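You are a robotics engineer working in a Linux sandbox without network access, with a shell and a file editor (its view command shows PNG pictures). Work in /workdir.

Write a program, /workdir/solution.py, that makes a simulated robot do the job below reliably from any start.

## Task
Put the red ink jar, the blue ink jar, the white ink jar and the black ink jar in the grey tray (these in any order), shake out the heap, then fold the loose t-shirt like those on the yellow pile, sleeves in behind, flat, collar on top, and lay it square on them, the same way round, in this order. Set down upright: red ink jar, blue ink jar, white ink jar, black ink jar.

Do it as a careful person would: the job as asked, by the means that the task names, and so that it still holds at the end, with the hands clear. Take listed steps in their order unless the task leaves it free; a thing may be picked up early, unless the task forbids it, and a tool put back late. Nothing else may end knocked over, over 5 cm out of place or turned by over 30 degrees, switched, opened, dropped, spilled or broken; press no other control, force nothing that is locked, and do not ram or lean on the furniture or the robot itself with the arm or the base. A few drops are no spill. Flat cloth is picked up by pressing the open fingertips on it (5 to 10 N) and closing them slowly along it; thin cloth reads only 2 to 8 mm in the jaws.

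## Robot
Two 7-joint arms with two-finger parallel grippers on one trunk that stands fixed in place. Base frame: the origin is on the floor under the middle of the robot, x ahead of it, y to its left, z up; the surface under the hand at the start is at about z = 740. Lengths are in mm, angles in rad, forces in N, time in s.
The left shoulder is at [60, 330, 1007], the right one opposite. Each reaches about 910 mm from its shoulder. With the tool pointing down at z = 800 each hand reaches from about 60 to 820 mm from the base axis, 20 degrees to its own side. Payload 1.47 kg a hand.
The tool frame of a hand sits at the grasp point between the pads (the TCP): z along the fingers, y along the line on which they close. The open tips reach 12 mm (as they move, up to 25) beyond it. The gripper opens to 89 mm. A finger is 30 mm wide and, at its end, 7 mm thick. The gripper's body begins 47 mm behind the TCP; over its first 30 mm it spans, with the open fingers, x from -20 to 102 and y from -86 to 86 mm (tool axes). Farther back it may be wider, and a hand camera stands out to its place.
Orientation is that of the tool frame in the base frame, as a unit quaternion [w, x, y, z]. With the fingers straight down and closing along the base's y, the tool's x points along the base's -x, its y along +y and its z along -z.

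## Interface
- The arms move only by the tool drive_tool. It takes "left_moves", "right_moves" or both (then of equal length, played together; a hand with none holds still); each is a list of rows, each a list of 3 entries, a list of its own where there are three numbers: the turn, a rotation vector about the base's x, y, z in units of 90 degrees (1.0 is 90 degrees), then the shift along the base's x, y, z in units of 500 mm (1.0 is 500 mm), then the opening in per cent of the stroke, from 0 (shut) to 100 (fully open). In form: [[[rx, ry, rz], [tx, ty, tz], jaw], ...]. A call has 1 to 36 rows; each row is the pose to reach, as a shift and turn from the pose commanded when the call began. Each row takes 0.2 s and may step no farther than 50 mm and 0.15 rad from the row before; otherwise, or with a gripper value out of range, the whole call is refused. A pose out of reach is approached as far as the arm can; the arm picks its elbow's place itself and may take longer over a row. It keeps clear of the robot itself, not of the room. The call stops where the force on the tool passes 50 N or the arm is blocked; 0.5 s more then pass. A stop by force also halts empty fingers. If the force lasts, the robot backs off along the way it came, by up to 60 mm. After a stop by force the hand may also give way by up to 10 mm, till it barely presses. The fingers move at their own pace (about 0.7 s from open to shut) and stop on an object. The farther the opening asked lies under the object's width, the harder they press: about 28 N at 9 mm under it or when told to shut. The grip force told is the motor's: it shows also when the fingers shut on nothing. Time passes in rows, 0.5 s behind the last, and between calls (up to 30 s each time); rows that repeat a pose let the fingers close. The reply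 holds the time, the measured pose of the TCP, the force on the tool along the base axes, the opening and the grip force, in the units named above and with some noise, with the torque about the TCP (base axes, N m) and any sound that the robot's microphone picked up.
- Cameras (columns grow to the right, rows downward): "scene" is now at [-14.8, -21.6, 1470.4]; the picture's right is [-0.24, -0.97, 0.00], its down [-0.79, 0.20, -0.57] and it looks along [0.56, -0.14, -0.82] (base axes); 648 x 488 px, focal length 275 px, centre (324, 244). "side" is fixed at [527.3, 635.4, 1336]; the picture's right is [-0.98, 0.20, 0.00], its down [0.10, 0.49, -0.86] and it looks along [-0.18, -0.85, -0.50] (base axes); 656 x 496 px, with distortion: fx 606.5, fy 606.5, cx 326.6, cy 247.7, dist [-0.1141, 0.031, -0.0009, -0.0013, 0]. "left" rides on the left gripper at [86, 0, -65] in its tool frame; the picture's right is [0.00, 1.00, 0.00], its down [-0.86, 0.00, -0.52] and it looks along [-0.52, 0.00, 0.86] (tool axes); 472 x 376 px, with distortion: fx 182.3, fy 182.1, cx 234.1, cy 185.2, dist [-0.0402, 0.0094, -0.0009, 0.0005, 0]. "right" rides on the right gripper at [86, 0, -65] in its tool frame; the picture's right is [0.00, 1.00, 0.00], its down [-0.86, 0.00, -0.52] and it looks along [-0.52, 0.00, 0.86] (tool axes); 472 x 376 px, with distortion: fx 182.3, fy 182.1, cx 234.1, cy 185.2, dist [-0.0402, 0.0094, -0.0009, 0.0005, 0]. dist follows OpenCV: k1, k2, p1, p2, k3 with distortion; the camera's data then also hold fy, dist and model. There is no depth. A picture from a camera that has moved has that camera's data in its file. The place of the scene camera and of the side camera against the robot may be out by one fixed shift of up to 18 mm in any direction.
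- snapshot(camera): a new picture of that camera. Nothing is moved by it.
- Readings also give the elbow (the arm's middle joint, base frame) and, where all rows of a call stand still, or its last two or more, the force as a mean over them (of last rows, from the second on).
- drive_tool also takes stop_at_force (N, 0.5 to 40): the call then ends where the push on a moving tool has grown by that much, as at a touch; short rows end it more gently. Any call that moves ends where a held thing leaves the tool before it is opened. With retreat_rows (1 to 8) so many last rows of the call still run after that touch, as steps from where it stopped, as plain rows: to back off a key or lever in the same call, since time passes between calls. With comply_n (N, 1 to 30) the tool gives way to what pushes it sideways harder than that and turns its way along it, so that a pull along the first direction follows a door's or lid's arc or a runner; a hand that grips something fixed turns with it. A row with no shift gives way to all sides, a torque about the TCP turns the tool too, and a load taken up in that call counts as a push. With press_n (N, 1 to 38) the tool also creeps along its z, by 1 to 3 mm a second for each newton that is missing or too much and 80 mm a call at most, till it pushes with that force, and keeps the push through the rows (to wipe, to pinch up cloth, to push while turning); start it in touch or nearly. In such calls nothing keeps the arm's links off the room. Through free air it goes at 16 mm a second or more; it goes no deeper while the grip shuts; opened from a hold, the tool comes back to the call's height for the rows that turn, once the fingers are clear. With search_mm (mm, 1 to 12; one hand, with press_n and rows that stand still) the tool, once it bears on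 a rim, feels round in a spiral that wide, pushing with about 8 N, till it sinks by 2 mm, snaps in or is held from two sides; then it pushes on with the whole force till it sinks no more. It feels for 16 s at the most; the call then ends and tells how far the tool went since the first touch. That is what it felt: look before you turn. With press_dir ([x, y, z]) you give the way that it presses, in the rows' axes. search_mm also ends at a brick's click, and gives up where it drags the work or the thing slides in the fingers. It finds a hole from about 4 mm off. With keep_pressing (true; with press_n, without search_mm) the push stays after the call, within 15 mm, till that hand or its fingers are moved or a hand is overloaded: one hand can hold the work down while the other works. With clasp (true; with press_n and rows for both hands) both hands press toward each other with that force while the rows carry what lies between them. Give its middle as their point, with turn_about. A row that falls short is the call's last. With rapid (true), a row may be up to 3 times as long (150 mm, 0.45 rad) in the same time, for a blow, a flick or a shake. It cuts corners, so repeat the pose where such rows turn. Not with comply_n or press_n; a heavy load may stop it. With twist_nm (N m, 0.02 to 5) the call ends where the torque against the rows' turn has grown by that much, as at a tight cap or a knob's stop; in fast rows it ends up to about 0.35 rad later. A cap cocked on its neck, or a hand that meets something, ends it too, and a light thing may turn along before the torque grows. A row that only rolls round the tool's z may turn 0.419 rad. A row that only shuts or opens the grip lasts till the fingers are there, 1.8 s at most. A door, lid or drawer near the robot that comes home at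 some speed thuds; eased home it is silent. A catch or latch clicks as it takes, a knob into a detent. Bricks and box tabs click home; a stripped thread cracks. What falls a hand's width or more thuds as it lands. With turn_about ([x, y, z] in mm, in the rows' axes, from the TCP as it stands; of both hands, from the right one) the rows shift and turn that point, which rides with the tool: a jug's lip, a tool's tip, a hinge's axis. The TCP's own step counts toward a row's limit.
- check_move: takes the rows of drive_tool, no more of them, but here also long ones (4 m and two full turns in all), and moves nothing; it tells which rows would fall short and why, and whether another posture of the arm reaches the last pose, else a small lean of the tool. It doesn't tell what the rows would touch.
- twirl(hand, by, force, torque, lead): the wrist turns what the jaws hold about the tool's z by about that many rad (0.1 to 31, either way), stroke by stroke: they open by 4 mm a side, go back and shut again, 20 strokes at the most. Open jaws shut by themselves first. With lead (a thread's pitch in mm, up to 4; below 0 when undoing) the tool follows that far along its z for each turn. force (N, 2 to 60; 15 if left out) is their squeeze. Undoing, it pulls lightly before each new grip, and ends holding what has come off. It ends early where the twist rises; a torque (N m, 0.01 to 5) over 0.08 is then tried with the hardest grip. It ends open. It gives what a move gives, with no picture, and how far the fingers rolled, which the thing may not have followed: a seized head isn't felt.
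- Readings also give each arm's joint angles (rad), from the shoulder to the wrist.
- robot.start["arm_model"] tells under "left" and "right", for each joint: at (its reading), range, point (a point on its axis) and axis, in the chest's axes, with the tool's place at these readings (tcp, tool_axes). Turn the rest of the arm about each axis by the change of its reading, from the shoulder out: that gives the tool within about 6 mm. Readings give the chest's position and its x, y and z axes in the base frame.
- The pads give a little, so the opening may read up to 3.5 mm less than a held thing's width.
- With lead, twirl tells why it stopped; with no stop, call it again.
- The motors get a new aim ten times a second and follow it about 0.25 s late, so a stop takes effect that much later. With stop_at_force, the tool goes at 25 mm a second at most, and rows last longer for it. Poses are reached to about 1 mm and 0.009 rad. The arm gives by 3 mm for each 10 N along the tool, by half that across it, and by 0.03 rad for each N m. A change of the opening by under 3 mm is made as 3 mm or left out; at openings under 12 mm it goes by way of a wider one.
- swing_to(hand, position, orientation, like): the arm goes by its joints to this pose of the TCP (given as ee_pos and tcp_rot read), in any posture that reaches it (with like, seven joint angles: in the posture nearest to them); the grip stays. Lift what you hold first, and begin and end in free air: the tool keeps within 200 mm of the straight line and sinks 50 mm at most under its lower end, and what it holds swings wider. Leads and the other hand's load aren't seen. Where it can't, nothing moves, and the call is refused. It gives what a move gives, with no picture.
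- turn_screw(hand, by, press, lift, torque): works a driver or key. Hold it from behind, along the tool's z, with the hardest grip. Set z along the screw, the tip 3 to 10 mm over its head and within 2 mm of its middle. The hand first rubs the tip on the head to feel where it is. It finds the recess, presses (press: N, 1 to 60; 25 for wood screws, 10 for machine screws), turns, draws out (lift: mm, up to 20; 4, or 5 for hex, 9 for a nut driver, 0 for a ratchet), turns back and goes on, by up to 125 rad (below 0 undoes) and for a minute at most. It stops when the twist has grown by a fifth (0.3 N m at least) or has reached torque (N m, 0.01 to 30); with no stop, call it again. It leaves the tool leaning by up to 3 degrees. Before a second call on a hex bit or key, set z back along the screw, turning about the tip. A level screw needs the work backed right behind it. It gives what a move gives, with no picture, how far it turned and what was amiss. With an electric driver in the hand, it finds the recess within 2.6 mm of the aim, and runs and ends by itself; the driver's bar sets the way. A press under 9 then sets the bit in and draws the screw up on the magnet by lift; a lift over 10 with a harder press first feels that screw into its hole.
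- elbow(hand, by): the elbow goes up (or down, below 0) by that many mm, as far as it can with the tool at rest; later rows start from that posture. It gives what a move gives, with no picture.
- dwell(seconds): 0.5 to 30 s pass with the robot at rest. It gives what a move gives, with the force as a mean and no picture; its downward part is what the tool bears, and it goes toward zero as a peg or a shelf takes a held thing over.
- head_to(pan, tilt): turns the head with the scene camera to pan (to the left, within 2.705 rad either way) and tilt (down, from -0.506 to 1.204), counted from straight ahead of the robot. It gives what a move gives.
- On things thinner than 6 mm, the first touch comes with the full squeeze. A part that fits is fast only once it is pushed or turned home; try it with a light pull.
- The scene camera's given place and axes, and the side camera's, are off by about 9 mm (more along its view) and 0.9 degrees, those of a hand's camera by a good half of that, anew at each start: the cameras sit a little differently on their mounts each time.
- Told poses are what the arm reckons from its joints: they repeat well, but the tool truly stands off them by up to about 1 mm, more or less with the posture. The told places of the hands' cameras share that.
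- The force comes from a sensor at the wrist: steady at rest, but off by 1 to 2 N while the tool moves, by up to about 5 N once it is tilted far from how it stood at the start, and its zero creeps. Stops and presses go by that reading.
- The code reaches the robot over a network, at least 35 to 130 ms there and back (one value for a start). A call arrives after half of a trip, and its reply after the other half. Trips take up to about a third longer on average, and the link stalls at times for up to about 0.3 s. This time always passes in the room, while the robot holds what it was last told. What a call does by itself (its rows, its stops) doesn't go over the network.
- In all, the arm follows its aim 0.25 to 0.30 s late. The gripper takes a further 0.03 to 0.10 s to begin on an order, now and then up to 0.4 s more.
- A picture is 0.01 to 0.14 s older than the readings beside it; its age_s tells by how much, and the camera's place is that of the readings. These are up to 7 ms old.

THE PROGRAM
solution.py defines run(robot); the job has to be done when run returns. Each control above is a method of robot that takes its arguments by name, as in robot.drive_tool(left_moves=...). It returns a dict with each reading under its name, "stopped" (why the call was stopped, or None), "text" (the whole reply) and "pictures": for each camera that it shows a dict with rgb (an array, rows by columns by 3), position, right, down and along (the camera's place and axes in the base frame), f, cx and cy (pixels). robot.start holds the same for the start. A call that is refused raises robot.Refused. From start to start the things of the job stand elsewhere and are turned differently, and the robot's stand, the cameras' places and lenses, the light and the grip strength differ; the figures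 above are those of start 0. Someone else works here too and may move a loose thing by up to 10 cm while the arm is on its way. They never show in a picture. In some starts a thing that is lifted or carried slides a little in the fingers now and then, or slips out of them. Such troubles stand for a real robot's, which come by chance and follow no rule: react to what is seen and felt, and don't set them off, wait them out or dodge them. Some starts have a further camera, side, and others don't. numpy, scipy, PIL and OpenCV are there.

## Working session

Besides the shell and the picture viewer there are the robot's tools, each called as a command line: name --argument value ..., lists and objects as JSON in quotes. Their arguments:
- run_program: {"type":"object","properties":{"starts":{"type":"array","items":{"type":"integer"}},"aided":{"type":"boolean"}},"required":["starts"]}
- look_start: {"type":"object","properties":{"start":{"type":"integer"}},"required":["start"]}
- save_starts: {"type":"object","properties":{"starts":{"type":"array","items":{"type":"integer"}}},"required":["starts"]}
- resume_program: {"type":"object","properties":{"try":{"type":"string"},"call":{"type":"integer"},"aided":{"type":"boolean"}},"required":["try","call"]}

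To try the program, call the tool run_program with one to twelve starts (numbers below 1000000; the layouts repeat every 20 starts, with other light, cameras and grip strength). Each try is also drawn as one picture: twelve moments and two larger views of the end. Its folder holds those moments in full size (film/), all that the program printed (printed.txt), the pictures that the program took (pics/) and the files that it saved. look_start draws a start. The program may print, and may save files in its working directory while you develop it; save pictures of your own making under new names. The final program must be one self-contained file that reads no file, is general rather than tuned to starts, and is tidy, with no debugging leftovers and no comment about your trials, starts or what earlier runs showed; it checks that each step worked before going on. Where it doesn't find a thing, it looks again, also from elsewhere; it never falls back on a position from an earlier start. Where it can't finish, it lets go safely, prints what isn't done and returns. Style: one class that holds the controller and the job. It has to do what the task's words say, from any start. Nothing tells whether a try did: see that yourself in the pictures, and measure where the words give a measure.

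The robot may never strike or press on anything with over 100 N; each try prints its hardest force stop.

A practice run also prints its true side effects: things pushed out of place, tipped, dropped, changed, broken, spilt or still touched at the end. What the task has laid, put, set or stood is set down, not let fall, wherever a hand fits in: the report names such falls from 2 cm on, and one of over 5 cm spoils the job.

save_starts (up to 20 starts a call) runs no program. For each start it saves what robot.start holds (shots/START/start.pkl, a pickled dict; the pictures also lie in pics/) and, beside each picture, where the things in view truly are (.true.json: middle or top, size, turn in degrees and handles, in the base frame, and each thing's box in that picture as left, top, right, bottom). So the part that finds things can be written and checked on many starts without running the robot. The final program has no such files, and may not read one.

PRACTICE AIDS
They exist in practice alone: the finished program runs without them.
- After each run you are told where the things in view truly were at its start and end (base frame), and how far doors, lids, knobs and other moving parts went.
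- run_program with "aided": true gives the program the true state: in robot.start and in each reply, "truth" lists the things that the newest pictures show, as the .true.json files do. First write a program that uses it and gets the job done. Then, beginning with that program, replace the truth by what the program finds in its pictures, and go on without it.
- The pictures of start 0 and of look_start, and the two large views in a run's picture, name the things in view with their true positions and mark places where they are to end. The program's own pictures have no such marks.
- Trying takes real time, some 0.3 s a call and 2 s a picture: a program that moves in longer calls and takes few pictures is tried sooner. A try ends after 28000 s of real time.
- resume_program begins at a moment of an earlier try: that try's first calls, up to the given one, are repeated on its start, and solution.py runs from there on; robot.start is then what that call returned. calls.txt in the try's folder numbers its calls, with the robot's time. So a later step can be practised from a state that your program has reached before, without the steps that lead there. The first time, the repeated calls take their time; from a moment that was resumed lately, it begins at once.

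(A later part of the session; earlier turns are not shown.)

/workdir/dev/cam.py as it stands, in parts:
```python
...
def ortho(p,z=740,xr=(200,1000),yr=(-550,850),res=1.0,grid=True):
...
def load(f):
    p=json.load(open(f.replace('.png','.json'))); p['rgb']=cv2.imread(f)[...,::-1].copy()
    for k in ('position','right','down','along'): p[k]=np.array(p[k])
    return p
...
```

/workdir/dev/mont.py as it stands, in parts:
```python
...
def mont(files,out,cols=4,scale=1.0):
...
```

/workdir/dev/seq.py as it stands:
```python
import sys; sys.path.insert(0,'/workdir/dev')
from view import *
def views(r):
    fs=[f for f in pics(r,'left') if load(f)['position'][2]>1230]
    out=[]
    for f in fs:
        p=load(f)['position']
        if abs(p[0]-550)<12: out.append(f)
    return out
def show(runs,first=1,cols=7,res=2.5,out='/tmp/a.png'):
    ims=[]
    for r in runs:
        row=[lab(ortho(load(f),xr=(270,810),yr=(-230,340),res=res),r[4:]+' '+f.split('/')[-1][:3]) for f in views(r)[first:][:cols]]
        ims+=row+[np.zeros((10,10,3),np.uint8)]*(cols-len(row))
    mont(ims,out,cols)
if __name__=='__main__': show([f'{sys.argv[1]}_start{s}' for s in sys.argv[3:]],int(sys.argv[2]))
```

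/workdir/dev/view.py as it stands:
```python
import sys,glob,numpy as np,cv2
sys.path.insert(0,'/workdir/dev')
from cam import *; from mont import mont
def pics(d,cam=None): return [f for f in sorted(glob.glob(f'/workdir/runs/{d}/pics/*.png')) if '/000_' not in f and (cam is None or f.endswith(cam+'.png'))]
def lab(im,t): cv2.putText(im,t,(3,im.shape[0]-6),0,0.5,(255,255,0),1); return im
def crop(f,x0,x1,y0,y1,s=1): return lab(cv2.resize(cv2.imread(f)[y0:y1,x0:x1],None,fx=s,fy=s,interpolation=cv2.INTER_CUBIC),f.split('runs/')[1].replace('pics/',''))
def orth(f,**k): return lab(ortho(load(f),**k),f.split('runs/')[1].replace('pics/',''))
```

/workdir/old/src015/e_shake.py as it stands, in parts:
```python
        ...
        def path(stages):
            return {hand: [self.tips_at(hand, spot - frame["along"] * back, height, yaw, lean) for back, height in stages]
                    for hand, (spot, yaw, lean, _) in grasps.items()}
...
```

View /tmp/a.png

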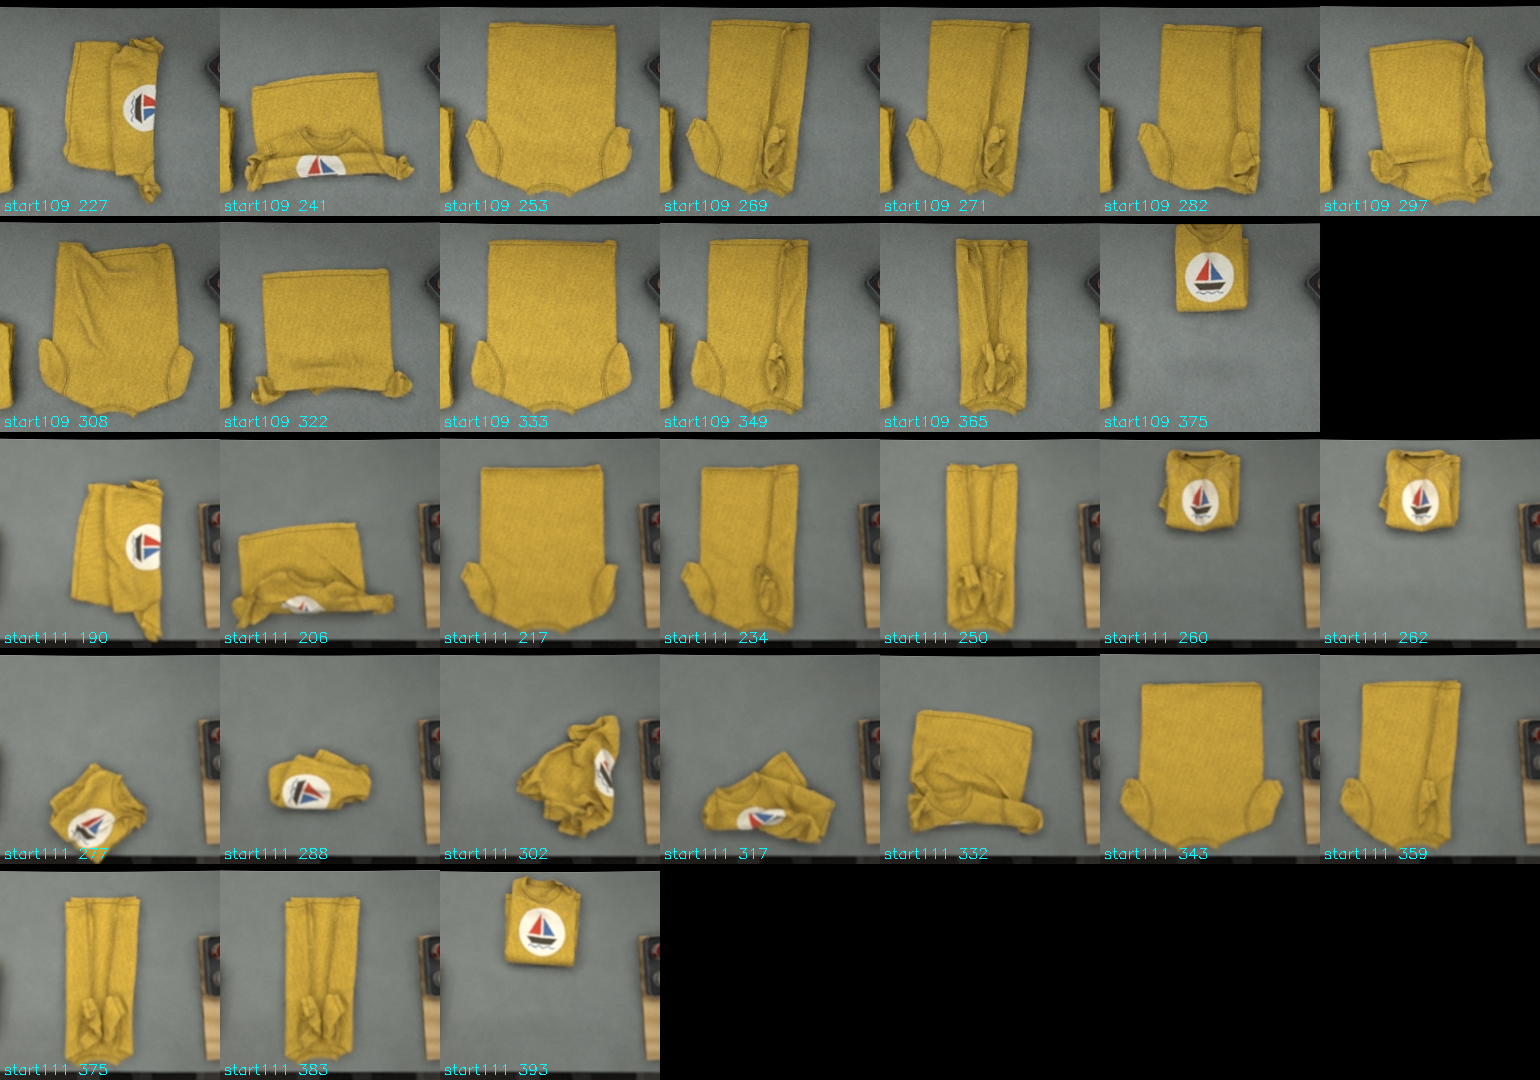

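```bash
cd /workdir; sed -n '250,262p' runs/017_start106/calls.txt | cut -c1-260; echo; sed -n '250,262p' runs/017_start111/calls.txt | cut -c1-260; cat dev/hook.py; cat dev/params.py; cat dev/build.sh; ls dev
```

```text
250 408.0 s drive_tool
251 410.4 s drive_tool
252 412.4 s drive_tool
253 414.6 s drive_tool
254 414.7 s snapshot
255 416.9 s drive_tool
256 417.0 s snapshot
257 421.1 s drive_tool
258 422.7 s drive_tool
259 424.4 s drive_tool
260 427.3 s swing_to
261 431.1 s swing_to
262 432.6 s drive_tool

import time, traceback
LOG = open('log.txt', 'w')
IDS={(556, -273, 355, -317): 0, (564, -274, 359, -297): 1, (577, -268, 376, -314): 2, (568, -267, 363, -287): 3, (585, -207, 418, -327): 4, (573, -266, 369, -294): 5, (564, -271, 358, -275): 6, (569, -283, 368, -329): 7, (570, -272, 374, -333): 8, (528, -317, 332, -378): 9, (581, -257, 391, -335): 10, (574, -258, 375, -311): 11, (577, -251, 380, -311): 12, (563, -268, 360, -299): 13, (578, -287, 377, -334): 14, (571, -257, 374, -316): 15, (582, -228, 382, -279): 16, (577, -273, 375, -315): 17, (558, -289, 355, -324): 18, (582, -233, 386, -294): 19}
class Dev(Job):
    def __init__(self, robot):
        self.t0 = time.time(); self.truth = {}; self.calls = 0
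        super().__init__(robot)
        T = {t['name']: t for t in robot.start.get('truth', [])}
        self.k = None
        if 'grey tray' in T and 'black ink jar' in T:
            p = np.r_[T['grey tray']['centre'][:2], T['black ink jar']['centre'][:2]]
            self.k = min(IDS.items(), key=lambda kv: np.linalg.norm(kv[0] - p))[1]
        self.P = PARAMS.get(self.k, PARAMS.get('all', {}))
        self.log('P', self.k, self.P)
    def resume(self):
        R = RESUME; self.P = RP; self.log('RESTORED', R); self.log('P', RP)
        if 'arm_model' not in self.robot.start: self.log('no arm model'); self.robot.start['arm_model'] = ARM
        self.table = R['table']; self.mount = {h: np.array(v) for h, v in R['mount'].items()}
        self.pile = {k: np.array(v) for k, v in R['pile'].items()}; self.pile['print'] = np.zeros((4400, 2)); self.lane = R['lane']; self.lane_edges = R['edges']
        self.aim = {h: self.measured(h, 180.0, self.opening(h)) for h in HANDS}
        self.log('pile', self.brief(self.pile)); self.log('lane', self.lane, self.lane_edges)
        getattr(self, 'do_' + WHAT)()
    def side_look(self):
        self.look_from('right', self.viewpoint('right', self.pile['centre'] + [-20, -300], 130, 260, (6, 72)))
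    def do_fold(self):
        shirt = self.look_at_shirt(); frame = self.flat_frame(shirt, self.find_hem(shirt))
        self.log('flat', self.brief(frame), self.tr())
        packet = self.fold(shirt, frame)
        if packet and self.P.get('lay', 1): self.put_on_pile(packet); self.side_look()
    def do_all(self):
        self.tidy_shirt(); self.side_look()
    def tidy_shirt(self):
        P = self.P
        if P.get('dry'): return self.dry_run()
        if P.get('mess'):
            s = self.look_at_shirt(); self.log('AGAIN')
            xy = s['centre'] + P['mess']
            self.travel(left=self.tips_at('left', xy, 160, 180))
            if self.pinch({'left': (xy, 180, np.zeros(2), np.zeros(2))}, jaw=60, height=P.get('mh', 4), over=140):
                self.move({'left': [self.raised('left', 420)]}); self.set_down()
        super().tidy_shirt(); self.side_look()
        if P.get('again') is not None and self.done == 4:
            self.P = P['again']; self.log('AGAIN', self.P)
            self.take_off_pile(); super().tidy_shirt(); self.side_look()
    def log(self, *a): print(f"[{self.state['time_s']:.1f} w{time.time()-self.t0:.0f}]", *a, file=LOG, flush=True)
    def brief(self, d): return None if d is None else {k: np.round(v, 3 if k in ('ahead','along') else 1).tolist() for k, v in d.items() if k not in ('across','cut','red','blue','print','shade') and np.size(v) <= 2}
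    def tr(self, name='yellow t-shirt'):
        t = self.truth.get(name); return t and {k: v for k, v in t.items() if k not in ('name', 'box')}
    def shot(self, what): self.snapshot('scene'); self.snapshot('side'); self.log(what, self.tr())
    def snapshot(self, camera):
        p = super().snapshot(camera)
        for t in self.state.get('truth', []): self.truth[t['name']] = t
        return p
    def play(self, tracks, options):
        import sys
        if self.dry:
            for h, t in tracks.items():
                for p in t: p[2] = max(p[2], 895)
        ok = super().play(tracks, options)
        f = sys._getframe(1); names = []
        while f and len(names) < 2:
            if f.f_code.co_name not in ('move', '<genexpr>', 'sweep'): names.append(f.f_code.co_name)
            f = f.f_back
        self.watch(names)
        if not ok or names[0] not in ('look_from','travel','touch') or self.dry:
            self.log('   ', '<'.join(names), 'ok' if ok else 'SHORT', *[f"| {h[0].upper()} {self.measured(h, self.aim[h][3], 0)[:6].round().astype(int).tolist()} F{np.round(self.state[h+'_ft_force'],1).tolist()} o{self.state[h+'_opening']} g{self.state[h+'_grip_force']} E{np.round(self.state[h+'_elbow']).astype(int).tolist()}" + (f" J{np.round(self.state[h+'_joint angles'],1).tolist()}" if self.dry or not ok else '') + ('' if ok else f" want {t[-1][:6].round().astype(int).tolist()}") for h, t in tracks.items()], (self.state['stopped'] or '')[:110], '' if ok or self.state['stopped'] else self.state['text'][:200].replace('\n', ' '))
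        return ok
    dry = False
    hard = ''
    def watch(self, where):
        import re
        m = re.search(r'hardest press[^:]*: (\d+)', self.state.get('text', ''))
        if m and m.group(1) != self.hard: self.hard = m.group(1); self.log('    HARD', self.hard, where, [np.round(self.state[h+'_elbow']).tolist() for h in HANDS])
    def swing(self, hand, goal):
        t = self.state['time_s']; super().swing(hand, goal); self.watch('swing')
        err = np.linalg.norm(self.measured(hand, goal[3], 0)[:6] - goal[:6])
        self.log('    swing', 'ok' if err < 3 else 'SHORT', hand[0], goal[:6].round().astype(int).tolist(), round(err, 1), round(self.state['time_s'] - t, 1), np.round(self.state[hand+'_elbow']).astype(int).tolist(), np.round(self.state[hand+'_joint angles'], 1).tolist(), self.state['stopped'] or '')
    def raise_elbows(self):
        b = [np.round(self.state[h+'_elbow']).tolist() for h in HANDS]; t = self.state['time_s']
        super().raise_elbows()
        if self.state['time_s'] != t: self.log('    ELBOW', b, [np.round(self.state[h+'_elbow']).tolist() for h in HANDS], round(self.state['time_s']-t, 1))
    def dry_run(self):
        self.dry = True
        self.holds_cloth = lambda hands: True
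        half=[(160,0),(160,250),(190,262),(240,332),(178,365),(50,421),(0,402)]
        pts=half+[(-u,a) for u,a in half[-2::-1]]
        L = self.lane
        def mk(o,al):
            al=np.array(al,float); ac=np.array([al[1],-al[0]]); Q=np.array([np.array(o)+u*ac+a*al for u,a in pts])
            return {'red':[],'blue':[],'shade':(np.zeros((9,9),np.float32),np.zeros(2)),'outline':np.concatenate([np.linspace(Q[i],Q[(i+1)%len(Q)],int(np.linalg.norm(Q[i]-Q[(i+1)%len(Q)])/1.5),endpoint=False) for i in range(len(Q))])}
        look = lambda: self.look_from("left", self.viewpoint("left", (550, self.lane), 530, lean=(11, 0)))
        mv = self.move
        def move(paths, step=45.0, **o):
            if o.get('stop_at_force') == 2.5: return mv({h: [self.pose(self.aim[h][0], L + SIDE[h]*210, *self.aim[h][2:4])] for h in HANDS})
            return mv(paths, step, **o)
        self.move = move
        self.cloth_pieces = lambda *a: []
        A = lambda *a: np.array(a, float)
        look()
        if self.P['dry'] == 'B':
            self.spread_by_ends(A((470, L+130), (600, L-60)), A(0, -1)); look()
            self.lay_out_by_hem([A(670, 150), A(350, 150)], A(-1, 0)); look()
        else:
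            self.spread_by_ends(A((470, L+130), (600, L-60)), A(0, 1)); look()
            self.lay_out_by_hem([A(690, L-160), A(690, L+160)], A(0, 1)); look()
            self.draw_out(A(600, -100)); look(); self.take_off_pile(); look()
        s=mk((755,L),(-1,0)); f=self.flat_frame(s,Job.find_hem(self,s))
        for side in (-1, 1): self.fold_side(s, f, side, 0); look()
        self.fold_in_half(s, dict(f, half=87), 0); look()
        self.lay_on_pile(dict(centre=A(675, L), ahead=A(1, 0), length=218, width=178)); look()
        self.dry = False
        self.look_from('right', self.viewpoint('right', self.pile['centre'] + [-20, -300], 150, 260, (6, 62)))
        self.travel()
    def find_lids(self, picture, centre, half):
        l = super().find_lids(picture, centre, half)
        self.log('  lids err', {c: (xy - self.truth[c+' ink jar']['centre'][:2]).round().tolist() if c+' ink jar' in self.truth else xy.round().tolist() for c, xy in l.items()})
        return l
    def find_tray(self, picture, centre, half):
        t = super().find_tray(picture, centre, half)
        self.log('  tray', self.brief(t), self.tr('grey tray') and (self.tr('grey tray')['centre'], self.tr('grey tray')['yaw']))
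        return t
    def find_hem(self, shirt):
        h = super().find_hem(shirt)
        self.log('  hem', h and np.round(h).tolist(), self.brief(shirt), self.tr())
        return h
def run(robot):
    try: Dev(robot).resume() if 'RESUME' in globals() else Dev(robot).run()
    except Exception: print(traceback.format_exc()[-900:]); print(traceback.format_exc(), file=LOG, flush=True)

PARAMS = {3: {'mess': (0, 0)}, 17: {'mess': (30, 30)}, 18: {'again': {}}}
cd /workdir; cat src/[a-f]_*.py dev/x.py dev/params.py dev/hook.py > solution.py; python -m py_compile solution.py
base0.py
base1.py
build.sh
cam.py
ed.py
ev.py
exp.py
fin.py
final.py
hemset.py
ho.py
hook.py
kin.py
kmock.py
lg.py
lg.sh
m1.png
m2.png
mock.py
mont.py
params.py
pk.py
res.py
rv.py
seq.py
sq2.py
stages.py
sv.py
t1.py
t2.py
t3.py
t_hem.py
t_hem2.py
t_jars.py
t_mock.py
t_pol.py
t_same.py
t_st.py
t_st2.py
t_st3.py
t_swap.py
t_wall.py
tab.py
view.py
x.py
```

```bash
cd /workdir; cat > dev/hf.py <<'EOF'
# strip before and packet after the fold in half
import sys; sys.path.insert(0,'/workdir/dev')
from seq import *
def pairs(r):
    v=views(r); out=[]
    for a,b in zip(v,v[1:]):
        def ext(f):
            im=ortho(load(f),z=750,xr=(300,830),yr=(-150,270),res=3,grid=False)
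            bb,g,rr=[im[...,k].astype(float) for k in range(3)]
            m=((g-bb>0.3*g+4)&(rr>0.8*g)).astype(np.uint8)
            cs=cv2.findContours(m,cv2.RETR_EXTERNAL,cv2.CHAIN_APPROX_NONE)[0]
            x,y,w,h=cv2.boundingRect(max(cs,key=cv2.contourArea)); return w*3,h*3,270-(x+w/2)*3
        wa,ha,ya=ext(a); wb,hb,yb=ext(b)
        if wa<240 and ha>380 and wb<260 and hb<290: out.append((a,b,ya))
    return out
if __name__=='__main__':
    ims=[]
    for run in sys.argv[1:]:
      for r in sorted(glob.glob(f'/workdir/runs/{run}*')):
        r=r.split('/')[-1]
        for a,b,y in pairs(r):
            ims.append(lab(ortho(load(a),z=748,xr=(290,570),yr=(y-120,y+120),res=1.25,grid=False),r[:3]+r[9:]))
            ims.append(ortho(load(b),z=760,xr=(550,830),yr=(y-120,y+120),res=1.25,grid=False))
    mont(ims,'/tmp/a.png',8)
EOF
python dev/hf.py 017
```

```text
(no output)
```

View /tmp/a.png

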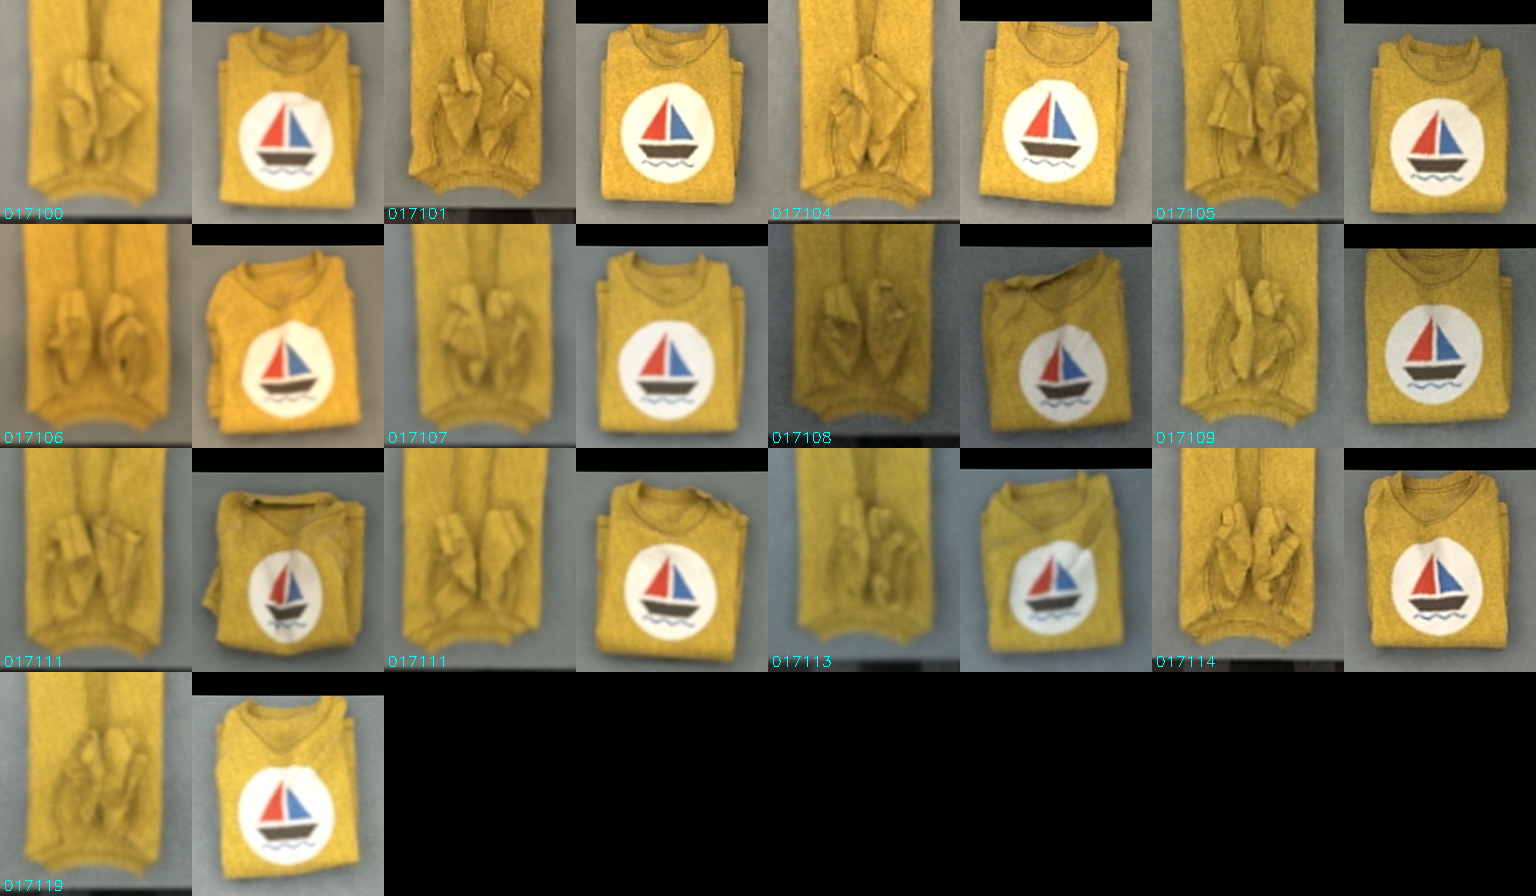

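```bash
cd /workdir; grep -h "\] laid" runs/016_start6[0-7]/log.txt | cut -c1-900 | head -3; echo; grep -h "\] side " runs/016_start60/log.txt runs/016_start6[12]/log.txt 2>/dev/null| cut -c1-700 | head -4; ls old; ls runs | cut -d_ -f1 | uniq -c
```

```text
[358.0 w2304] laid {'area': 35881.9, 'centre': [518.1, 404.7], 'ahead': [0.999, 0.035], 'width': 183.6, 'length': 204.3} {'centre': [512.0, 403.0, 800.0], 'corners': [[419.0, 490.0, 791.0], [413.0, 317.0, 792.0], [618.0, 318.0, 788.0], [608.0, 500.0, 796.0]], 'top_z': 831.0, 'own_corners': [[574.0, 444.0, 783.0], [566.0, 374.0, 785.0], [517.0, 393.0, 806.0], [530.0, 455.0, 796.0]], 'lies_open': 0.26, 'neck': [611.0, 403.0, 783.0]} {'centre': [521.0, 403.0, 750.0], 'size': [189.0, 229.0, 21.0], 'yaw': -95.0, 'tilt': 0, 'foot_top_z': [738.0, 762.0]}
[416.3 w3004] laid {'area': 36967.5, 'centre': [494.6, 423.3], 'ahead': [0.977, 0.212], 'width': 184.4, 'length': 214.5} {'centre': [486.0, 423.0, 798.0], 'corners': [[376.0, 479.0, 790.0], [411.0, 319.0, 794.0], [613.0, 361.0, 787.0], [580.0, 517.0, 797.0]], 'top_z': 825.0, 'own_corners': [[556.0, 472.0, 791.0], [554.0, 422.0, 785.0], [506.0, 389.0, 797.0], [461.0, 474.0, 790.0]], 'lies_open': 0.27, 'neck': [593.0, 446.0, 783.0]} {'centre': [497.0, 434.0, 750.0], 'size': [189.0, 229.0, 21.0], 'yaw': -81.0, 'tilt': 0, 'foot_top_z': [738.0, 762.0]}
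[412.6 w2749] laid {'area': 36528.8, 'centre': [501.4, 434.8], 'ahead': [0.985, -0.17], 'width': 172.8, 'length': 218.7} {'centre': [491.0, 439.0, 795.0], 'corners': [[383.0, 380.0, 803.0], [594.0, 339.0, 794.0], [617.0, 506.0, 793.0], [411.0, 533.0, 802.0]], 'top_z': 816.0, 'own_corners': [[578.0, 466.0, 787.0], [552.0, 392.0, 790.0], [496.0, 381.0, 791.0], [542.0, 479.0, 796.0]], 'lies_open': 0.27, 'neck': [608.0, 412.0, 779.0]} {'centre': [504.0, 433.0, 750.0], 'size': [189.0, 229.0, 21.0], 'yaw': -103.0, 'tilt': 0, 'foot_top_z': [738.0, 762.0]}

[281.2 w1315] side -1 True [90.0, 91.0, 92.0, 93.0, 92.0, 91.0, 90.0, 90.0, 89.0] {'half': 158.3, 'origin': [745.7, 57.5], 'along': [-1.0, 0.006], 'length': 430.6} {'centre': [526.0, 83.0, 746.0], 'corners': [[379.0, 229.0, 745.0], [330.0, -24.0, 747.0], [749.0, -34.0, 742.0], [751.0, 210.0, 751.0]], 'top_z': 783.0, 'own_corners': [[748.0, 212.0, 742.0], [748.0, 23.0, 759.0], [464.0, 45.0, 763.0], [440.0, 216.0, 748.0]], 'lies_open': 0.72, 'neck': [326.0, 54.0, 742.0]}
[307.3 w1591] side 1 True [89.0, 92.0, 90.0, 86.0, 85.0, 83.0, 83.0, 85.0, 89.0] {'half': 86.3, 'spread': 15.0, 'origin': [751.9, 67.0], 'along': [-0.999, -0.053], 'length': 430.1} {'centre': [527.0, 55.0, 748.0], 'corners': [[339.0, 138.0, 747.0], [332.0, -29.0, 745.0], [759.0, -19.0, 745.0], [748.0, 158.0, 748.0]], 'top_z': 782.0, 'own_corners': [[742.0, 102.0, 754.0], [752.0, 32.0, 758.0], [464.0, 22.0, 763.0], [442.0, 72.0, 751.0]], 'lies_open': 0.52, 'neck': [328.0, 51.0, 742.0]}
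final_017.py
src009
src010
src012
src013
src014
src015
src016
src017
      1 002
      1 003
      4 004
      3 005
      8 006
      8 007
      8 008
     12 009
     12 010
     12 011
     12 012
     12 013
      1 014
     12 015
     12 016
     12 017
```

```bash
cd /workdir; for r in 003 004 005 006 007 008 009 010 011 012 013 014 015; do f=$(ls -d runs/${r}_* 2>/dev/null | head -1); [ -n "$f" ] && { echo "== $r"; grep -h "^PARAMS\|^RP\|^WHAT" -A3 $f/solution.py | grep -v "^import\|^LOG\|^$\|^IDS" | cut -c1-420 | head -6; }; done
```

```text
== 003
== 004
== 005
== 006
== 007
== 008
PARAMS = {0: {}, 1: dict(flip=25), 2: dict(pick=30), 3: dict(flip=25, pick=20, cbite=35), 5: dict(hlean=35, drop=30), 8: dict(flip=25, hbite=16, drop=55, cbite=20), 4: {}, 6: dict(flip=25, pick=40, drop=50)}
== 009
PARAMS = {0: dict(untuck=1), 1: dict(untuck=1, uin=20, ulean=30, steps=1), 2: dict(prelay=1), 3: dict(low=1), 5: dict(steps=1), 8: dict(untuck=1, uin=60, ulean=20, ubite=8, rflip=32),
          10: dict(low=1, steps=1, drop=55), 12: dict(drop=55, cbite=22), 4: dict(lane=110), 6: dict(untuck=1, steps=1), 7: dict(prelay=1, steps=1), 11: dict(untuck=1, uin=30, ulean=30)}
== 010
PARAMS = {0: dict(), 1: dict(left='stag'), 2: dict(left='cross'), 3: dict(left='stag', hemflip=12, over=25), 8: dict(hemflip=12, sflip=5, cbite=36), 10: dict(left='cross', drop=35), 12: dict(left='stag', sflip=30, drop=35, cbite=36),
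          4: dict(lane=85), 6: dict(left='stag', over=25), 7: dict(left='cross', tbite=38), 9: dict(left='stag', hemflip=25), 11: dict(tbite=22, hlean=15)}
== 011
PARAMS = {k: dict(dry='B' if k in (4,6,7,9,11,13,14,19) else 'A') for k in range(20)}
== 012
PARAMS = {
 0: dict(), 1: dict(away=1), 2: dict(hang=2), 3: dict(away=1, hang=2), 5: dict(hang=3), 8: dict(away=1, hang=3),
 10: dict(sflip=0), 16: dict(away=1, sflip=0),
 4: dict(), 6: dict(hang=2), 9: dict(hang=3), 13: dict(siderun=200),
== 013
PARAMS = {
 0: dict(A, ex=(0, 10)), 9: dict(A, ex=(10, 5)), 4: dict(A, ex=(-14, 14)),
 2: dict(B, ex=(10, 5)), 14: dict(B, ex=(-14, 14)), 7: dict(B, ex=(0, 10)),
 3: dict(C, ex=(-14, 14)), 16: dict(C, ex=(0, 10)), 11: dict(C, ex=(10, 5)),
== 014
PARAMS = {}
RESUME = {'table': {'left': 739.3499999999999, 'right': 739.51}, 'mount': {'right': [-6.53, 2.01, 1.1, 0.38, 0.19, -0.08], 'left': [0.34, 1.66, -1.7, 0.36, -0.06, 0.16]}, 'pile': {'area': 34609.5, 'centre': [511.1, 403.4], 'ahead': [0.999, -0.043], 'width': 175.3, 'length': 209.3, 'top': 780.5}, 'lane': 58.40638351480119, 'edges': (-194.5532117376754, 311.3659787672778)}
WHAT = 'fold'
RP = {'seam': (178, 322), 'strip': 1, 'sflip': 0}
ARM = {'left': {'at': [0.4393, 0.14626, 0.25988, 1.46468, -0.0377, 1.53554, -2.44329], 'range': [[-3.05433, 3.05433], [-2.02458, 2.05949], [-3.05433, 3.05433], [-0.05236, 3.15905], [-3.05433, 3.05433], [-1.65806, 3.10669], [-3.05433, 3.05433]], 'point': [[60.0, 330.0, 0.0], [60.0, 330.0, 0.0], [98.7, 311.8, 289.9], [138.3, 278.3, 282.5], [404.6, 58.8, 347.8], [404.6, 58.8, 347.8], [462.8, 10.0, 250.7]], 'axis': [[0.0
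== 015
PARAMS = {0: {'peels': 0, 'peek': 1, 'neat': 3, 'tol': 45, 'pat': 1, 'again': {'peels': 1, 'neat': 3, 'tol': 45}}, 1: {'peels': 0, 'peek': 1, 'neat': 3, 'tol': 45, 'again': {'peels': 0, 'peek': 1, 'neat': 3, 'tol': 45, 'ex': (0, 0), 'arm': 335}}, 2: {'peels': 1, 'neat': 3, 'tol': 45, 'peek': 1, 'pat': 1, 'again': {'peels': 0, 'peek': 0, 'neat': 3, 'tol': 45, 'tip': 170, 'ex': (0, 0)}}, 4: {'peels': 0, 'peek': 1, 'nea
```

```bash
cd /workdir; grep -h "^PARAMS" runs/015_start40/solution.py 2>/dev/null | cut -c1-1800; ls runs | grep ^015 | tr '\n' ' '; echo; sed -n '/def fold_side/,/def refit/p' old/src015/f_fold.py; grep -n "def " old/src015/f_fold.py; cat dev/tab.py
```

```text
PARAMS = {0: {'peels': 0, 'peek': 1, 'neat': 3, 'tol': 45, 'pat': 1, 'again': {'peels': 1, 'neat': 3, 'tol': 45}}, 1: {'peels': 0, 'peek': 1, 'neat': 3, 'tol': 45, 'again': {'peels': 0, 'peek': 1, 'neat': 3, 'tol': 45, 'ex': (0, 0), 'arm': 335}}, 2: {'peels': 1, 'neat': 3, 'tol': 45, 'peek': 1, 'pat': 1, 'again': {'peels': 0, 'peek': 0, 'neat': 3, 'tol': 45, 'tip': 170, 'ex': (0, 0)}}, 4: {'peels': 0, 'peek': 1, 'neat': 3, 'tol': 45, 'pat': 1, 'again': {'peels': 1, 'neat': 3, 'tol': 45}}, 5: {'peels': 0, 'peek': 1, 'neat': 3, 'tol': 45, 'again': {'peels': 0, 'peek': 1, 'neat': 3, 'tol': 45, 'ex': (0, 0), 'arm': 335}}, 6: {'peels': 1, 'neat': 3, 'tol': 45, 'peek': 1, 'pat': 1, 'again': {'peels': 0, 'peek': 0, 'neat': 3, 'tol': 45, 'tip': 170, 'ex': (0, 0)}}, 8: {'peels': 0, 'peek': 1, 'neat': 3, 'tol': 45, 'pat': 1, 'again': {'peels': 1, 'neat': 3, 'tol': 45}}, 9: {'peels': 0, 'peek': 1, 'neat': 3, 'tol': 45, 'again': {'peels': 0, 'peek': 1, 'neat': 3, 'tol': 45, 'ex': (0, 0), 'arm': 335}}, 12: {'peels': 1, 'neat': 3, 'tol': 45, 'peek': 1, 'pat': 1, 'again': {'peels': 0, 'peek': 0, 'neat':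 3, 'tol': 45, 'tip': 170, 'ex': (0, 0)}}, 13: {'peels': 0, 'peek': 1, 'neat': 3, 'tol': 45, 'pat': 1, 'again': {'peels': 1, 'neat': 3, 'tol': 45}}, 15: {'peels': 0, 'peek': 1, 'neat': 3, 'tol': 45, 'again': {'peels': 0, 'peek': 1, 'neat': 3, 'tol': 45, 'ex': (0, 0), 'arm': 335}}, 19: {'peels': 1, 'neat': 3, 'tol': 45, 'peek': 1, 'pat': 1, 'again': {'peels': 0, 'peek': 0, 'neat': 3, 'tol': 45, 'tip': 170, 'ex': (0, 0)}}}
015_start40 015_start41 015_start42 015_start44 015_start45 015_start46 015_start48 015_start49 015_start52 015_start53 015_start55 015_start59 
    def fold_side(self, shirt, frame, side, deeper):
        """Fold one side in: the right hand takes the sleeve and makes room, then the left one takes the hem's corner.
        Both grasps lie deeper in by some mm; that of the sleeve also keeps off the tray's board and the pile."""
        stations, reach = self.reach_out(shirt, frame, side)
        shoulder = min(np.median(reach[np.abs(stations - self.P.get('arm', 322)) < 16]), self.P.get('tip', 178)) - deeper
        outward, crease = side * frame["across"], self.P.get('crease', 86)
        self.log('  ends', round(shoulder), round(reach[stations > 250].max()), np.median(reach[stations < 40]).round())
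        cuff, cuff_arc = self.side_fold("right", frame, side, shoulder, self.P.get('arm', 322), crease - self.P.get('scor', 2), np.zeros(2))
        corner, corner_arc = self.side_fold("left", frame, side, np.median(reach[stations < 40]) - deeper, 18 + deeper,
                                            crease + self.P.get('hcor', 1), -22 * frame["along"])
        self.travel(left=self.rest_pose("left") + [0, 110 * (side + 1), 0, 0, 0, 0, 0])
        if not self.pinch({"right": cuff}, jaw=30):
            return False
        self.move({"right": cuff_arc[1:2]})
        self.move({"left": [self.tips_at("left", corner[0], 150, *corner[1:3], 36)]}, FAST)
        if not self.pinch({"left": corner}):
            self.move({"right": [cuff_arc[0], self.tips_at("right", cuff[0], 8, *cuff[1:3])]})
            self.let_go({"right": outward}, 20, back=0)
            return False
        self.move({"left": corner_arc, "right": cuff_arc[1:2] + cuff_arc[1:]})
        self.let_go(dict.fromkeys(HANDS, -outward))
        return True

    def refit(self, shirt, frame, side):
4:    def place(frame, across, along):
7:    def arc(self, hand, grasp, end, lean, rise, rows, early=1):
18:    def reach_out(self, shirt, frame, side):
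23:    def side_fold(self, hand, frame, side, reach, station, crease, lean):
31:    def fold_side(self, shirt, frame, side, deeper):
54:    def refit(self, shirt, frame, side):
62:    def strip_frame(self, shirt, frame):
72:    def fold_in_half(self, shirt, frame, deeper):
92:    def misfit(self, packet):
100:    def look_at_packet(self, ahead):
109:    def fold(self, shirt, frame):
137:    def lay_on_pile(self, packet):
173:    def lies_on_pile(self):
180:    def take_off_pile(self):
import sys,re,ast,glob,numpy as np
def tab(run,S):
  for s in S:
   T=open(f'/workdir/runs/{run}_start{s}/log.txt').read()
   for t in T.split('] AGAIN'):
    out=[]
    for key in ('flat','side -1','side 1','half','laid'):
        m=re.findall(r'\] '+key+r" .*?(\{'centre': \[[^\]]*\], 'corners.*?\})",t)
        if m: d=ast.literal_eval(m[-1]); b=780 if key=='laid' else 740; out.append(f"{key[-4:]} {d['centre'][2]-b:.0f}/{d['top_z']-b:.0f}")
    line=f"{s:3} "+' '.join(out)
    m=re.findall(r"\] laid .*?(\{'centre': \[[^\]]*\], 'corners.*?\})",t)
    if m:
        d=ast.literal_eval(m[-1]); p=ast.literal_eval(re.findall(r"\] pile .*?(\{'area.*?\})",T)[-1]); a=np.array(p['ahead']); R=np.array([a,[-a[1],a[0]]])
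        c=(np.array(d['corners'])[:,:2]-p['centre'])@R.T; n=(np.array(d['neck'][:2])-p['centre'])@R.T
        line+=f" | along {c[:,0].min():.0f}..{c[:,0].max():.0f} across {c[:,1].min():.0f}..{c[:,1].max():.0f} neck {n.round().tolist()} pile {p['width']:.0f}x{p['length']:.0f}"
    if len(out)>1: print(line,[x.replace(' ','/') for x in re.findall(r'misfit (.*)',t)])
if __name__=='__main__': tab(sys.argv[1],sys.argv[2:] or sorted(int(f.split('start')[1]) for f in glob.glob(f'/workdir/runs/{sys.argv[1]}_start*')))
```

```bash
cd /workdir; for r in 009 010 012 013 015 016; do echo == $r; python dev/tab.py $r 2>/dev/null | cut -c1-190; done; grep -h "^PARAMS" -B4 -A6 runs/013_start*/solution.py | head -14 | cut -c1-300
```

```text
== 009
  0 flat 4/30 e -1 5/29 de 1 10/41 []
  1 flat 4/29 e -1 6/33 de 1 7/32 half 14/48 laid 17/55 | along -92..134 across -144..88 neck [129.0, -30.0] pile 178x206 []
  2 flat 5/29 e -1 7/38 de 1 10/44 half 16/59 laid 22/56 | along -67..128 across -71..95 neck [88.0, 5.0] pile 177x206 []
  4 flat 5/26 e -1 7/31 de 1 9/33 half 13/54 laid 13/47 | along -88..123 across -98..135 neck [115.0, -32.0] pile 177x206 []
  5 flat 4/30 e -1 6/37 de 1 7/37 half 14/45 laid 19/55 | along -83..134 across -135..81 neck [129.0, -21.0] pile 177x206 []
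  6 flat 4/28 e -1 6/29 de 1 9/35 half 14/44 laid 20/53 | along -81..128 across -64..101 neck [112.0, -5.0] pile 177x206 []
  7 flat 6/34 e -1 7/32 de 1 9/39 half 14/44 laid 16/52 | along -69..129 across -79..107 neck [82.0, -9.0] pile 176x205 []
  8 flat 5/31 e -1 6/32 de 1 8/42 []
 11 flat 5/34 e -1 6/28 de 1 9/39 half 14/53 laid 18/53 | along -67..131 across -85..77 neck [114.0, -20.0] pile 177x204 []
 12 flat 5/30 e -1 6/31 de 1 8/45 half 15/39 laid 22/56 | along -80..117 across -91..70 neck [115.0, -2.0] pile 177x207 []
== 010
  2 flat 5/25 e -1 7/41 de 1 8/41 half 15/42 laid 17/42 | along -92..103 across -95..91 neck [112.0, 11.0] pile 176x206 []
  9 flat 4/36 e -1 6/31 de 1 7/33 half 14/46 laid 14/38 | along -97..106 across -116..101 neck [111.0, 14.0] pile 176x204 []
== 012
  0 flat 4/26 e -1 6/33 de 1 8/38 half 15/38 laid 16/44 | along -103..115 across -85..87 neck [116.0, -6.0] pile 177x211 ['3/170/222', '5/177/221']
  1 flat 6/44 e -1 6/37 de 1 9/37 half 16/45 laid 18/45 | along -102..98 across -88..84 neck [108.0, -10.0] pile 178x212 ['5/178/212', '6/192/211']
  2 flat 5/30 e -1 6/33 de 1 8/38 []
  3 flat 5/34 e -1 6/34 de 1 6/34 []
  4 flat 5/31 e -1 6/27 de 1 8/41 half 15/39 laid 16/39 | along -111..110 across -79..83 neck [106.0, -17.0] pile 176x211 ['4/177/219', '3/177/224']
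  5 flat 4/30 e -1 6/36 de 1 8/46 half 16/52 laid 18/44 | along -102..106 across -90..83 neck [106.0, -14.0] pile 175x210 ['5/178/212', '4/178/212']
  6 flat 5/32 e -1 6/32 de 1 8/50 half 16/47 laid 17/45 | along -101..103 across -87..89 neck [109.0, -15.0] pile 177x211 ['6/176/218', '10/174/222']
  8 flat 5/32 e -1 6/32 de 1 9/51 half 16/45 laid 17/41 | along -104..97 across -81..89 neck [111.0, 2.0] pile 177x212 ['3/175/217', '6/183/217']
  9 flat 5/36 e -1 5/36 []
 13 flat 5/32 e -1 6/38 de 1 8/42 half 17/49 laid 17/43 | along -94..106 across -88..83 neck [103.0, -16.0] pile 178x212 ['5/166/209', '7/171/208']
 16 flat 5/31 e -1 7/33 de 1 9/35 half 17/50 laid 18/42 | along -101..105 across -89..83 neck [115.0, -10.0] pile 177x212 ['4/184/209', '7/196/216']
== 013
 20 flat 4/23 e -1 6/30 de 1 9/41 half 16/48 laid 18/45 | along -96..115 across -93..98 neck [118.0, -12.0] pile 177x211 ['9/177/214/0.81/-34/-8/-46/1', '7/188/218/1.11/-35/-5/-46/1']
 22 flat 5/27 e -1 6/32 de 1 9/38 half 14/38 laid 15/38 | along -101..114 across -93..114 neck [121.0, -6.0] pile 175x209 ['3/172/222/1.22/-25/3/-45/0', '7/189/228/0.13/-29/-6/-45/0']
 23 flat 5/32 e -1 6/39 de 1 8/40 half 15/42 laid 17/39 | along -103..115 across -90..89 neck [118.0, 5.0] pile 177x212 ['6/173/226/1.01/-29/1/-46/1', '6/190/226/1.14/-34/2/-46/1']
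 24 flat 4/30 e -1 6/30 de 1 8/35 half 16/53 laid 16/40 | along -115..96 across -109..79 neck [95.0, -30.0] pile 178x212 ['5/175/219/0.9/-30/-6/-45/1', '5/189/220/1.07/-32/-10/-45/1']
 25 flat 5/23 e -1 7/34 de 1 9/33 half 14/41 laid 16/40 | along -104..121 across -74..108 neck [126.0, 2.0] pile 177x210 ['5/176/228/0.98/-21/10/-46/1', '6/189/233/1.11/-25/4/-46/1']
 27 flat 5/27 e -1 6/26 de 1 8/38 half 15/51 laid 15/36 | along -101..113 across -97..75 neck [112.0, -13.0] pile 176x211 ['6/168/217/1.04/-29/2/-45/0', '4/178/224/1.14/-33/0/-45/1']
 29 flat 4/24 e -1 6/24 de 1 8/34 half 14/38 laid 16/39 | along -99..109 across -94..106 neck [112.0, 3.0] pile 178x212 ['5/169/225/1.09/-27/2/-45/1', '8/190/219/1.12/-34/-5/-45/0']
 30 flat 5/34 e -1 6/30 de 1 8/36 half 14/39 laid 15/36 | along -102..119 across -85..103 neck [113.0, 5.0] pile 176x211 ['7/175/222/1.01/-23/3/-46/1', '4/189/222/1.15/-28/-1/-45/1']
 31 flat 4/29 e -1 6/28 de 1 8/36 half 13/37 laid 15/37 | along -100..116 across -98..93 neck [120.0, -3.0] pile 176x211 ['4/166/226/1.01/-23/1/-46/1', '8/189/221/1.14/-29/-2/-46/1']
 34 flat 6/31 e -1 7/35 de 1 10/41 half 16/50 laid 16/43 | along -100..124 across -98..90 neck [123.0, 10.0] pile 178x213 ['3/177/222/0.67/-27/-1/-46/1', '11/192/228/1.09/-28/4/-45/1']
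 36 flat 4/26 e -1 6/36 de 1 8/43 half 13/39 laid 16/42 | along -106..123 across -85..89 neck [116.0, -5.0] pile 176x212 ['7/169/230/1.01/-17/3/-46/1', '7/181/229/1.11/-26/0/-46/1']
 38 flat 4/30 e -1 6/39 de 1 8/45 half 15/53 laid 15/39 | along -104..98 across -118..93 neck [114.0, -14.0] pile 176x211 ['4/171/222/0.94/-30/-8/-45/1', '7/195/216/1.15/-35/-9/-45/1']
== 015
 40 flat 4/32 e -1 6/43 de 1 8/44 half 15/41 laid 15/36 | along -104..102 across -101..89 neck [109.0, -13.0] pile 177x211 ['3/162/215/1.02/-35/-1/-45/0', '7/179/217/1.16/-39/-2/-45/1', '7/1
 41 flat 5/36 e -1 6/34 de 1 8/35 []
 42 flat 4/25 e -1 6/33 de 1 8/36 []
 42 flat 6/35 e -1 7/32 de 1 9/45 half 15/44 laid 17/41 | along -93..114 across -88..92 neck [117.0, -2.0] pile 177x212 ['5/170/212/1.01/-24/8/-45/1', '5/180/217/1.12/-30/3/-45/1']
 44 flat 4/33 e -1 6/35 de 1 8/37 []
 45 flat 5/33 e -1 6/43 de 1 8/38 []
 46 flat 4/19 e -1 6/37 de 1 8/33 half 15/37 laid 16/37 | along -98..104 across -90..94 neck [111.0, 2.0] pile 177x212 ['3/170/212/1.03/-37/1/-46/1', '6/181/214/1.14/-43/-4/-46/1', '6/181/21
 46 flat 5/28 e -1 7/35 de 1 10/44 []
 48 flat 5/33 e -1 6/36 de 1 8/42 []
 49 flat 5/33 e -1 6/43 de 1 8/42 half 15/38 laid 17/40 | along -96..102 across -88..83 neck [104.0, -6.0] pile 176x211 ['3/167/211/1.04/-38/2/-46/1', '6/174/211/1.11/-45/1/-46/0']
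 49 flat 5/28 e -1 7/34 de 1 8/42 half 14/39 laid 17/40 | along -94..112 across -91..85 neck [111.0, -1.0] pile 176x211 ['6/165/216/0.98/-30/8/-46/0', '5/181/212/1.11/-33/6/-45/1']
 52 flat 4/27 e -1 6/32 de 1 8/41 []
 53 flat 4/32 e -1 6/47 de 1 9/47 []
 55 flat 4/31 e -1 6/42 de 1 8/32 []
 59 flat 4/26 e -1 6/33 de 1 8/46 half 15/44 laid 16/36 | along -96..109 across -86..92 neck [112.0, 1.0] pile 177x212 ['3/171/213/1.0/-47/2/-46/1', '3/183/210/1.14/-44/-3/-46/1', '5/181/210
 59 flat 6/33 e -1 8/33 de 1 9/39 half 15/62 laid 20/49 | along -88..97 across -89..97 neck [118.0, -5.0] pile 177x212 ['10/182/202/0.77/-28/28/-46/1', '9/201/205/0.88/-38/20/-46/0']
== 016
 62 flat 5/29 e -1 6/43 de 1 8/42 half 16/53 laid 20/51 | along -94..110 across -88..101 neck [100.0, 4.0] pile 176x212 ['7/178/213/2', '8/184/204/1']
 63 flat 5/29 e -1 6/37 de 1 8/40 half 16/47 laid 18/45 | along -94..113 across -88..78 neck [111.0, -0.0] pile 177x212 ['9/175/208/-3', '6/184/215/-3']
 64 flat 5/28 e -1 6/35 de 1 8/41 half 13/39 laid 15/36 | along -100..115 across -79..90 neck [116.0, -4.0] pile 176x211 ['4/170/218/4', '7/173/219/4']
 67 flat 5/31 e -1 6/31 de 1 7/34 half 14/39 laid 17/43 | along -94..103 across -93..91 neck [102.0, -4.0] pile 177x210 ['4/178/211/2', '6/188/208/1']
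 69 flat 5/33 e -1 7/35 de 1 8/38 half 14/36 laid 16/40 | along -98..116 across -90..90 neck [114.0, -0.0] pile 177x212 ['4/176/220/2', '5/180/226/4']
 70 flat 5/32 e -1 6/36 de 1 8/38 half 14/42 laid 15/33 | along -103..125 across -82..91 neck [119.0, 8.0] pile 176x211 ['6/173/229/17', '3/185/228/14']
 71 flat 5/29 e -1 7/39 de 1 8/36 half 14/35 laid 17/39 | along -100..110 across -87..92 neck [107.0, -3.0] pile 176x210 ['6/175/214/1', '8/184/212/-3']
 74 flat 6/38 e -1 7/44 de 1 8/39 half 14/43 laid 17/38 | along -102..118 across -86..87 neck [110.0, 15.0] pile 178x212 ['5/187/226/5', '5/194/224/5']
 76 flat 5/36 e -1 6/35 de 1 8/38 half 14/40 laid 17/39 | along -101..105 across -93..87 neck [110.0, 3.0] pile 177x211 ['4/177/214/1', '9/182/211/5']
 77 flat 5/35 e -1 6/30 de 1 8/40 half 14/38 laid 16/38 | along -101..110 across -90..107 neck [112.0, -5.0] pile 177x212 ['2/181/218/2', '8/192/220/-5']
 78 flat 5/35 e -1 6/39 de 1 8/38 half 14/40 laid 17/41 | along -102..112 across -88..89 neck [113.0, -5.0] pile 176x211 ['3/178/219/4', '4/182/222/2']
 78 flat 5/29 e -1 6/34 de 1 8/34 half 15/47 laid 19/43 | along -89..120 across -87..87 neck [108.0, 8.0] pile 176x211 ['4/175/200/-2', '4/174/210/-3']
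 79 flat 5/31 e -1 7/32 de 1 8/35 half 15/46 laid 18/44 | along -100..110 across -84..86 neck [104.0, -2.0] pile 176x212 ['4/182/211/-7', '6/186/210/-8']
A = dict(fu=155, fl=200, fj=0, lag=0, peels=2, peek=1)
B = dict(fu=155, fl=200, fj=2, lag=30, peels=2, peek=1)
C = dict(fu=135, fl=230, fj=1, lag=0, peels=2, peek=1)
D = dict(fu=165, fl=150, fj=1, lag=20, peels=2, peek=1)
PARAMS = {
 0: dict(A, ex=(0, 10)), 9: dict(A, ex=(10, 5)), 4: dict(A, ex=(-14, 14)),
 2: dict(B, ex=(10, 5)), 14: dict(B, ex=(-14, 14)), 7: dict(B, ex=(0, 10)),
 3: dict(C, ex=(-14, 14)), 16: dict(C, ex=(0, 10)), 11: dict(C, ex=(10, 5)),
 10: dict(D, ex=(0, 10)), 5: dict(D, ex=(10, 5)), 18: dict(D, ex=(0, 22)),
}

--
A = dict(fu=155, fl=200, fj=0, lag=0, peels=2, peek=1)
B = dict(fu=155, fl=200, fj=2, lag=30, peels=2, peek=1)
```

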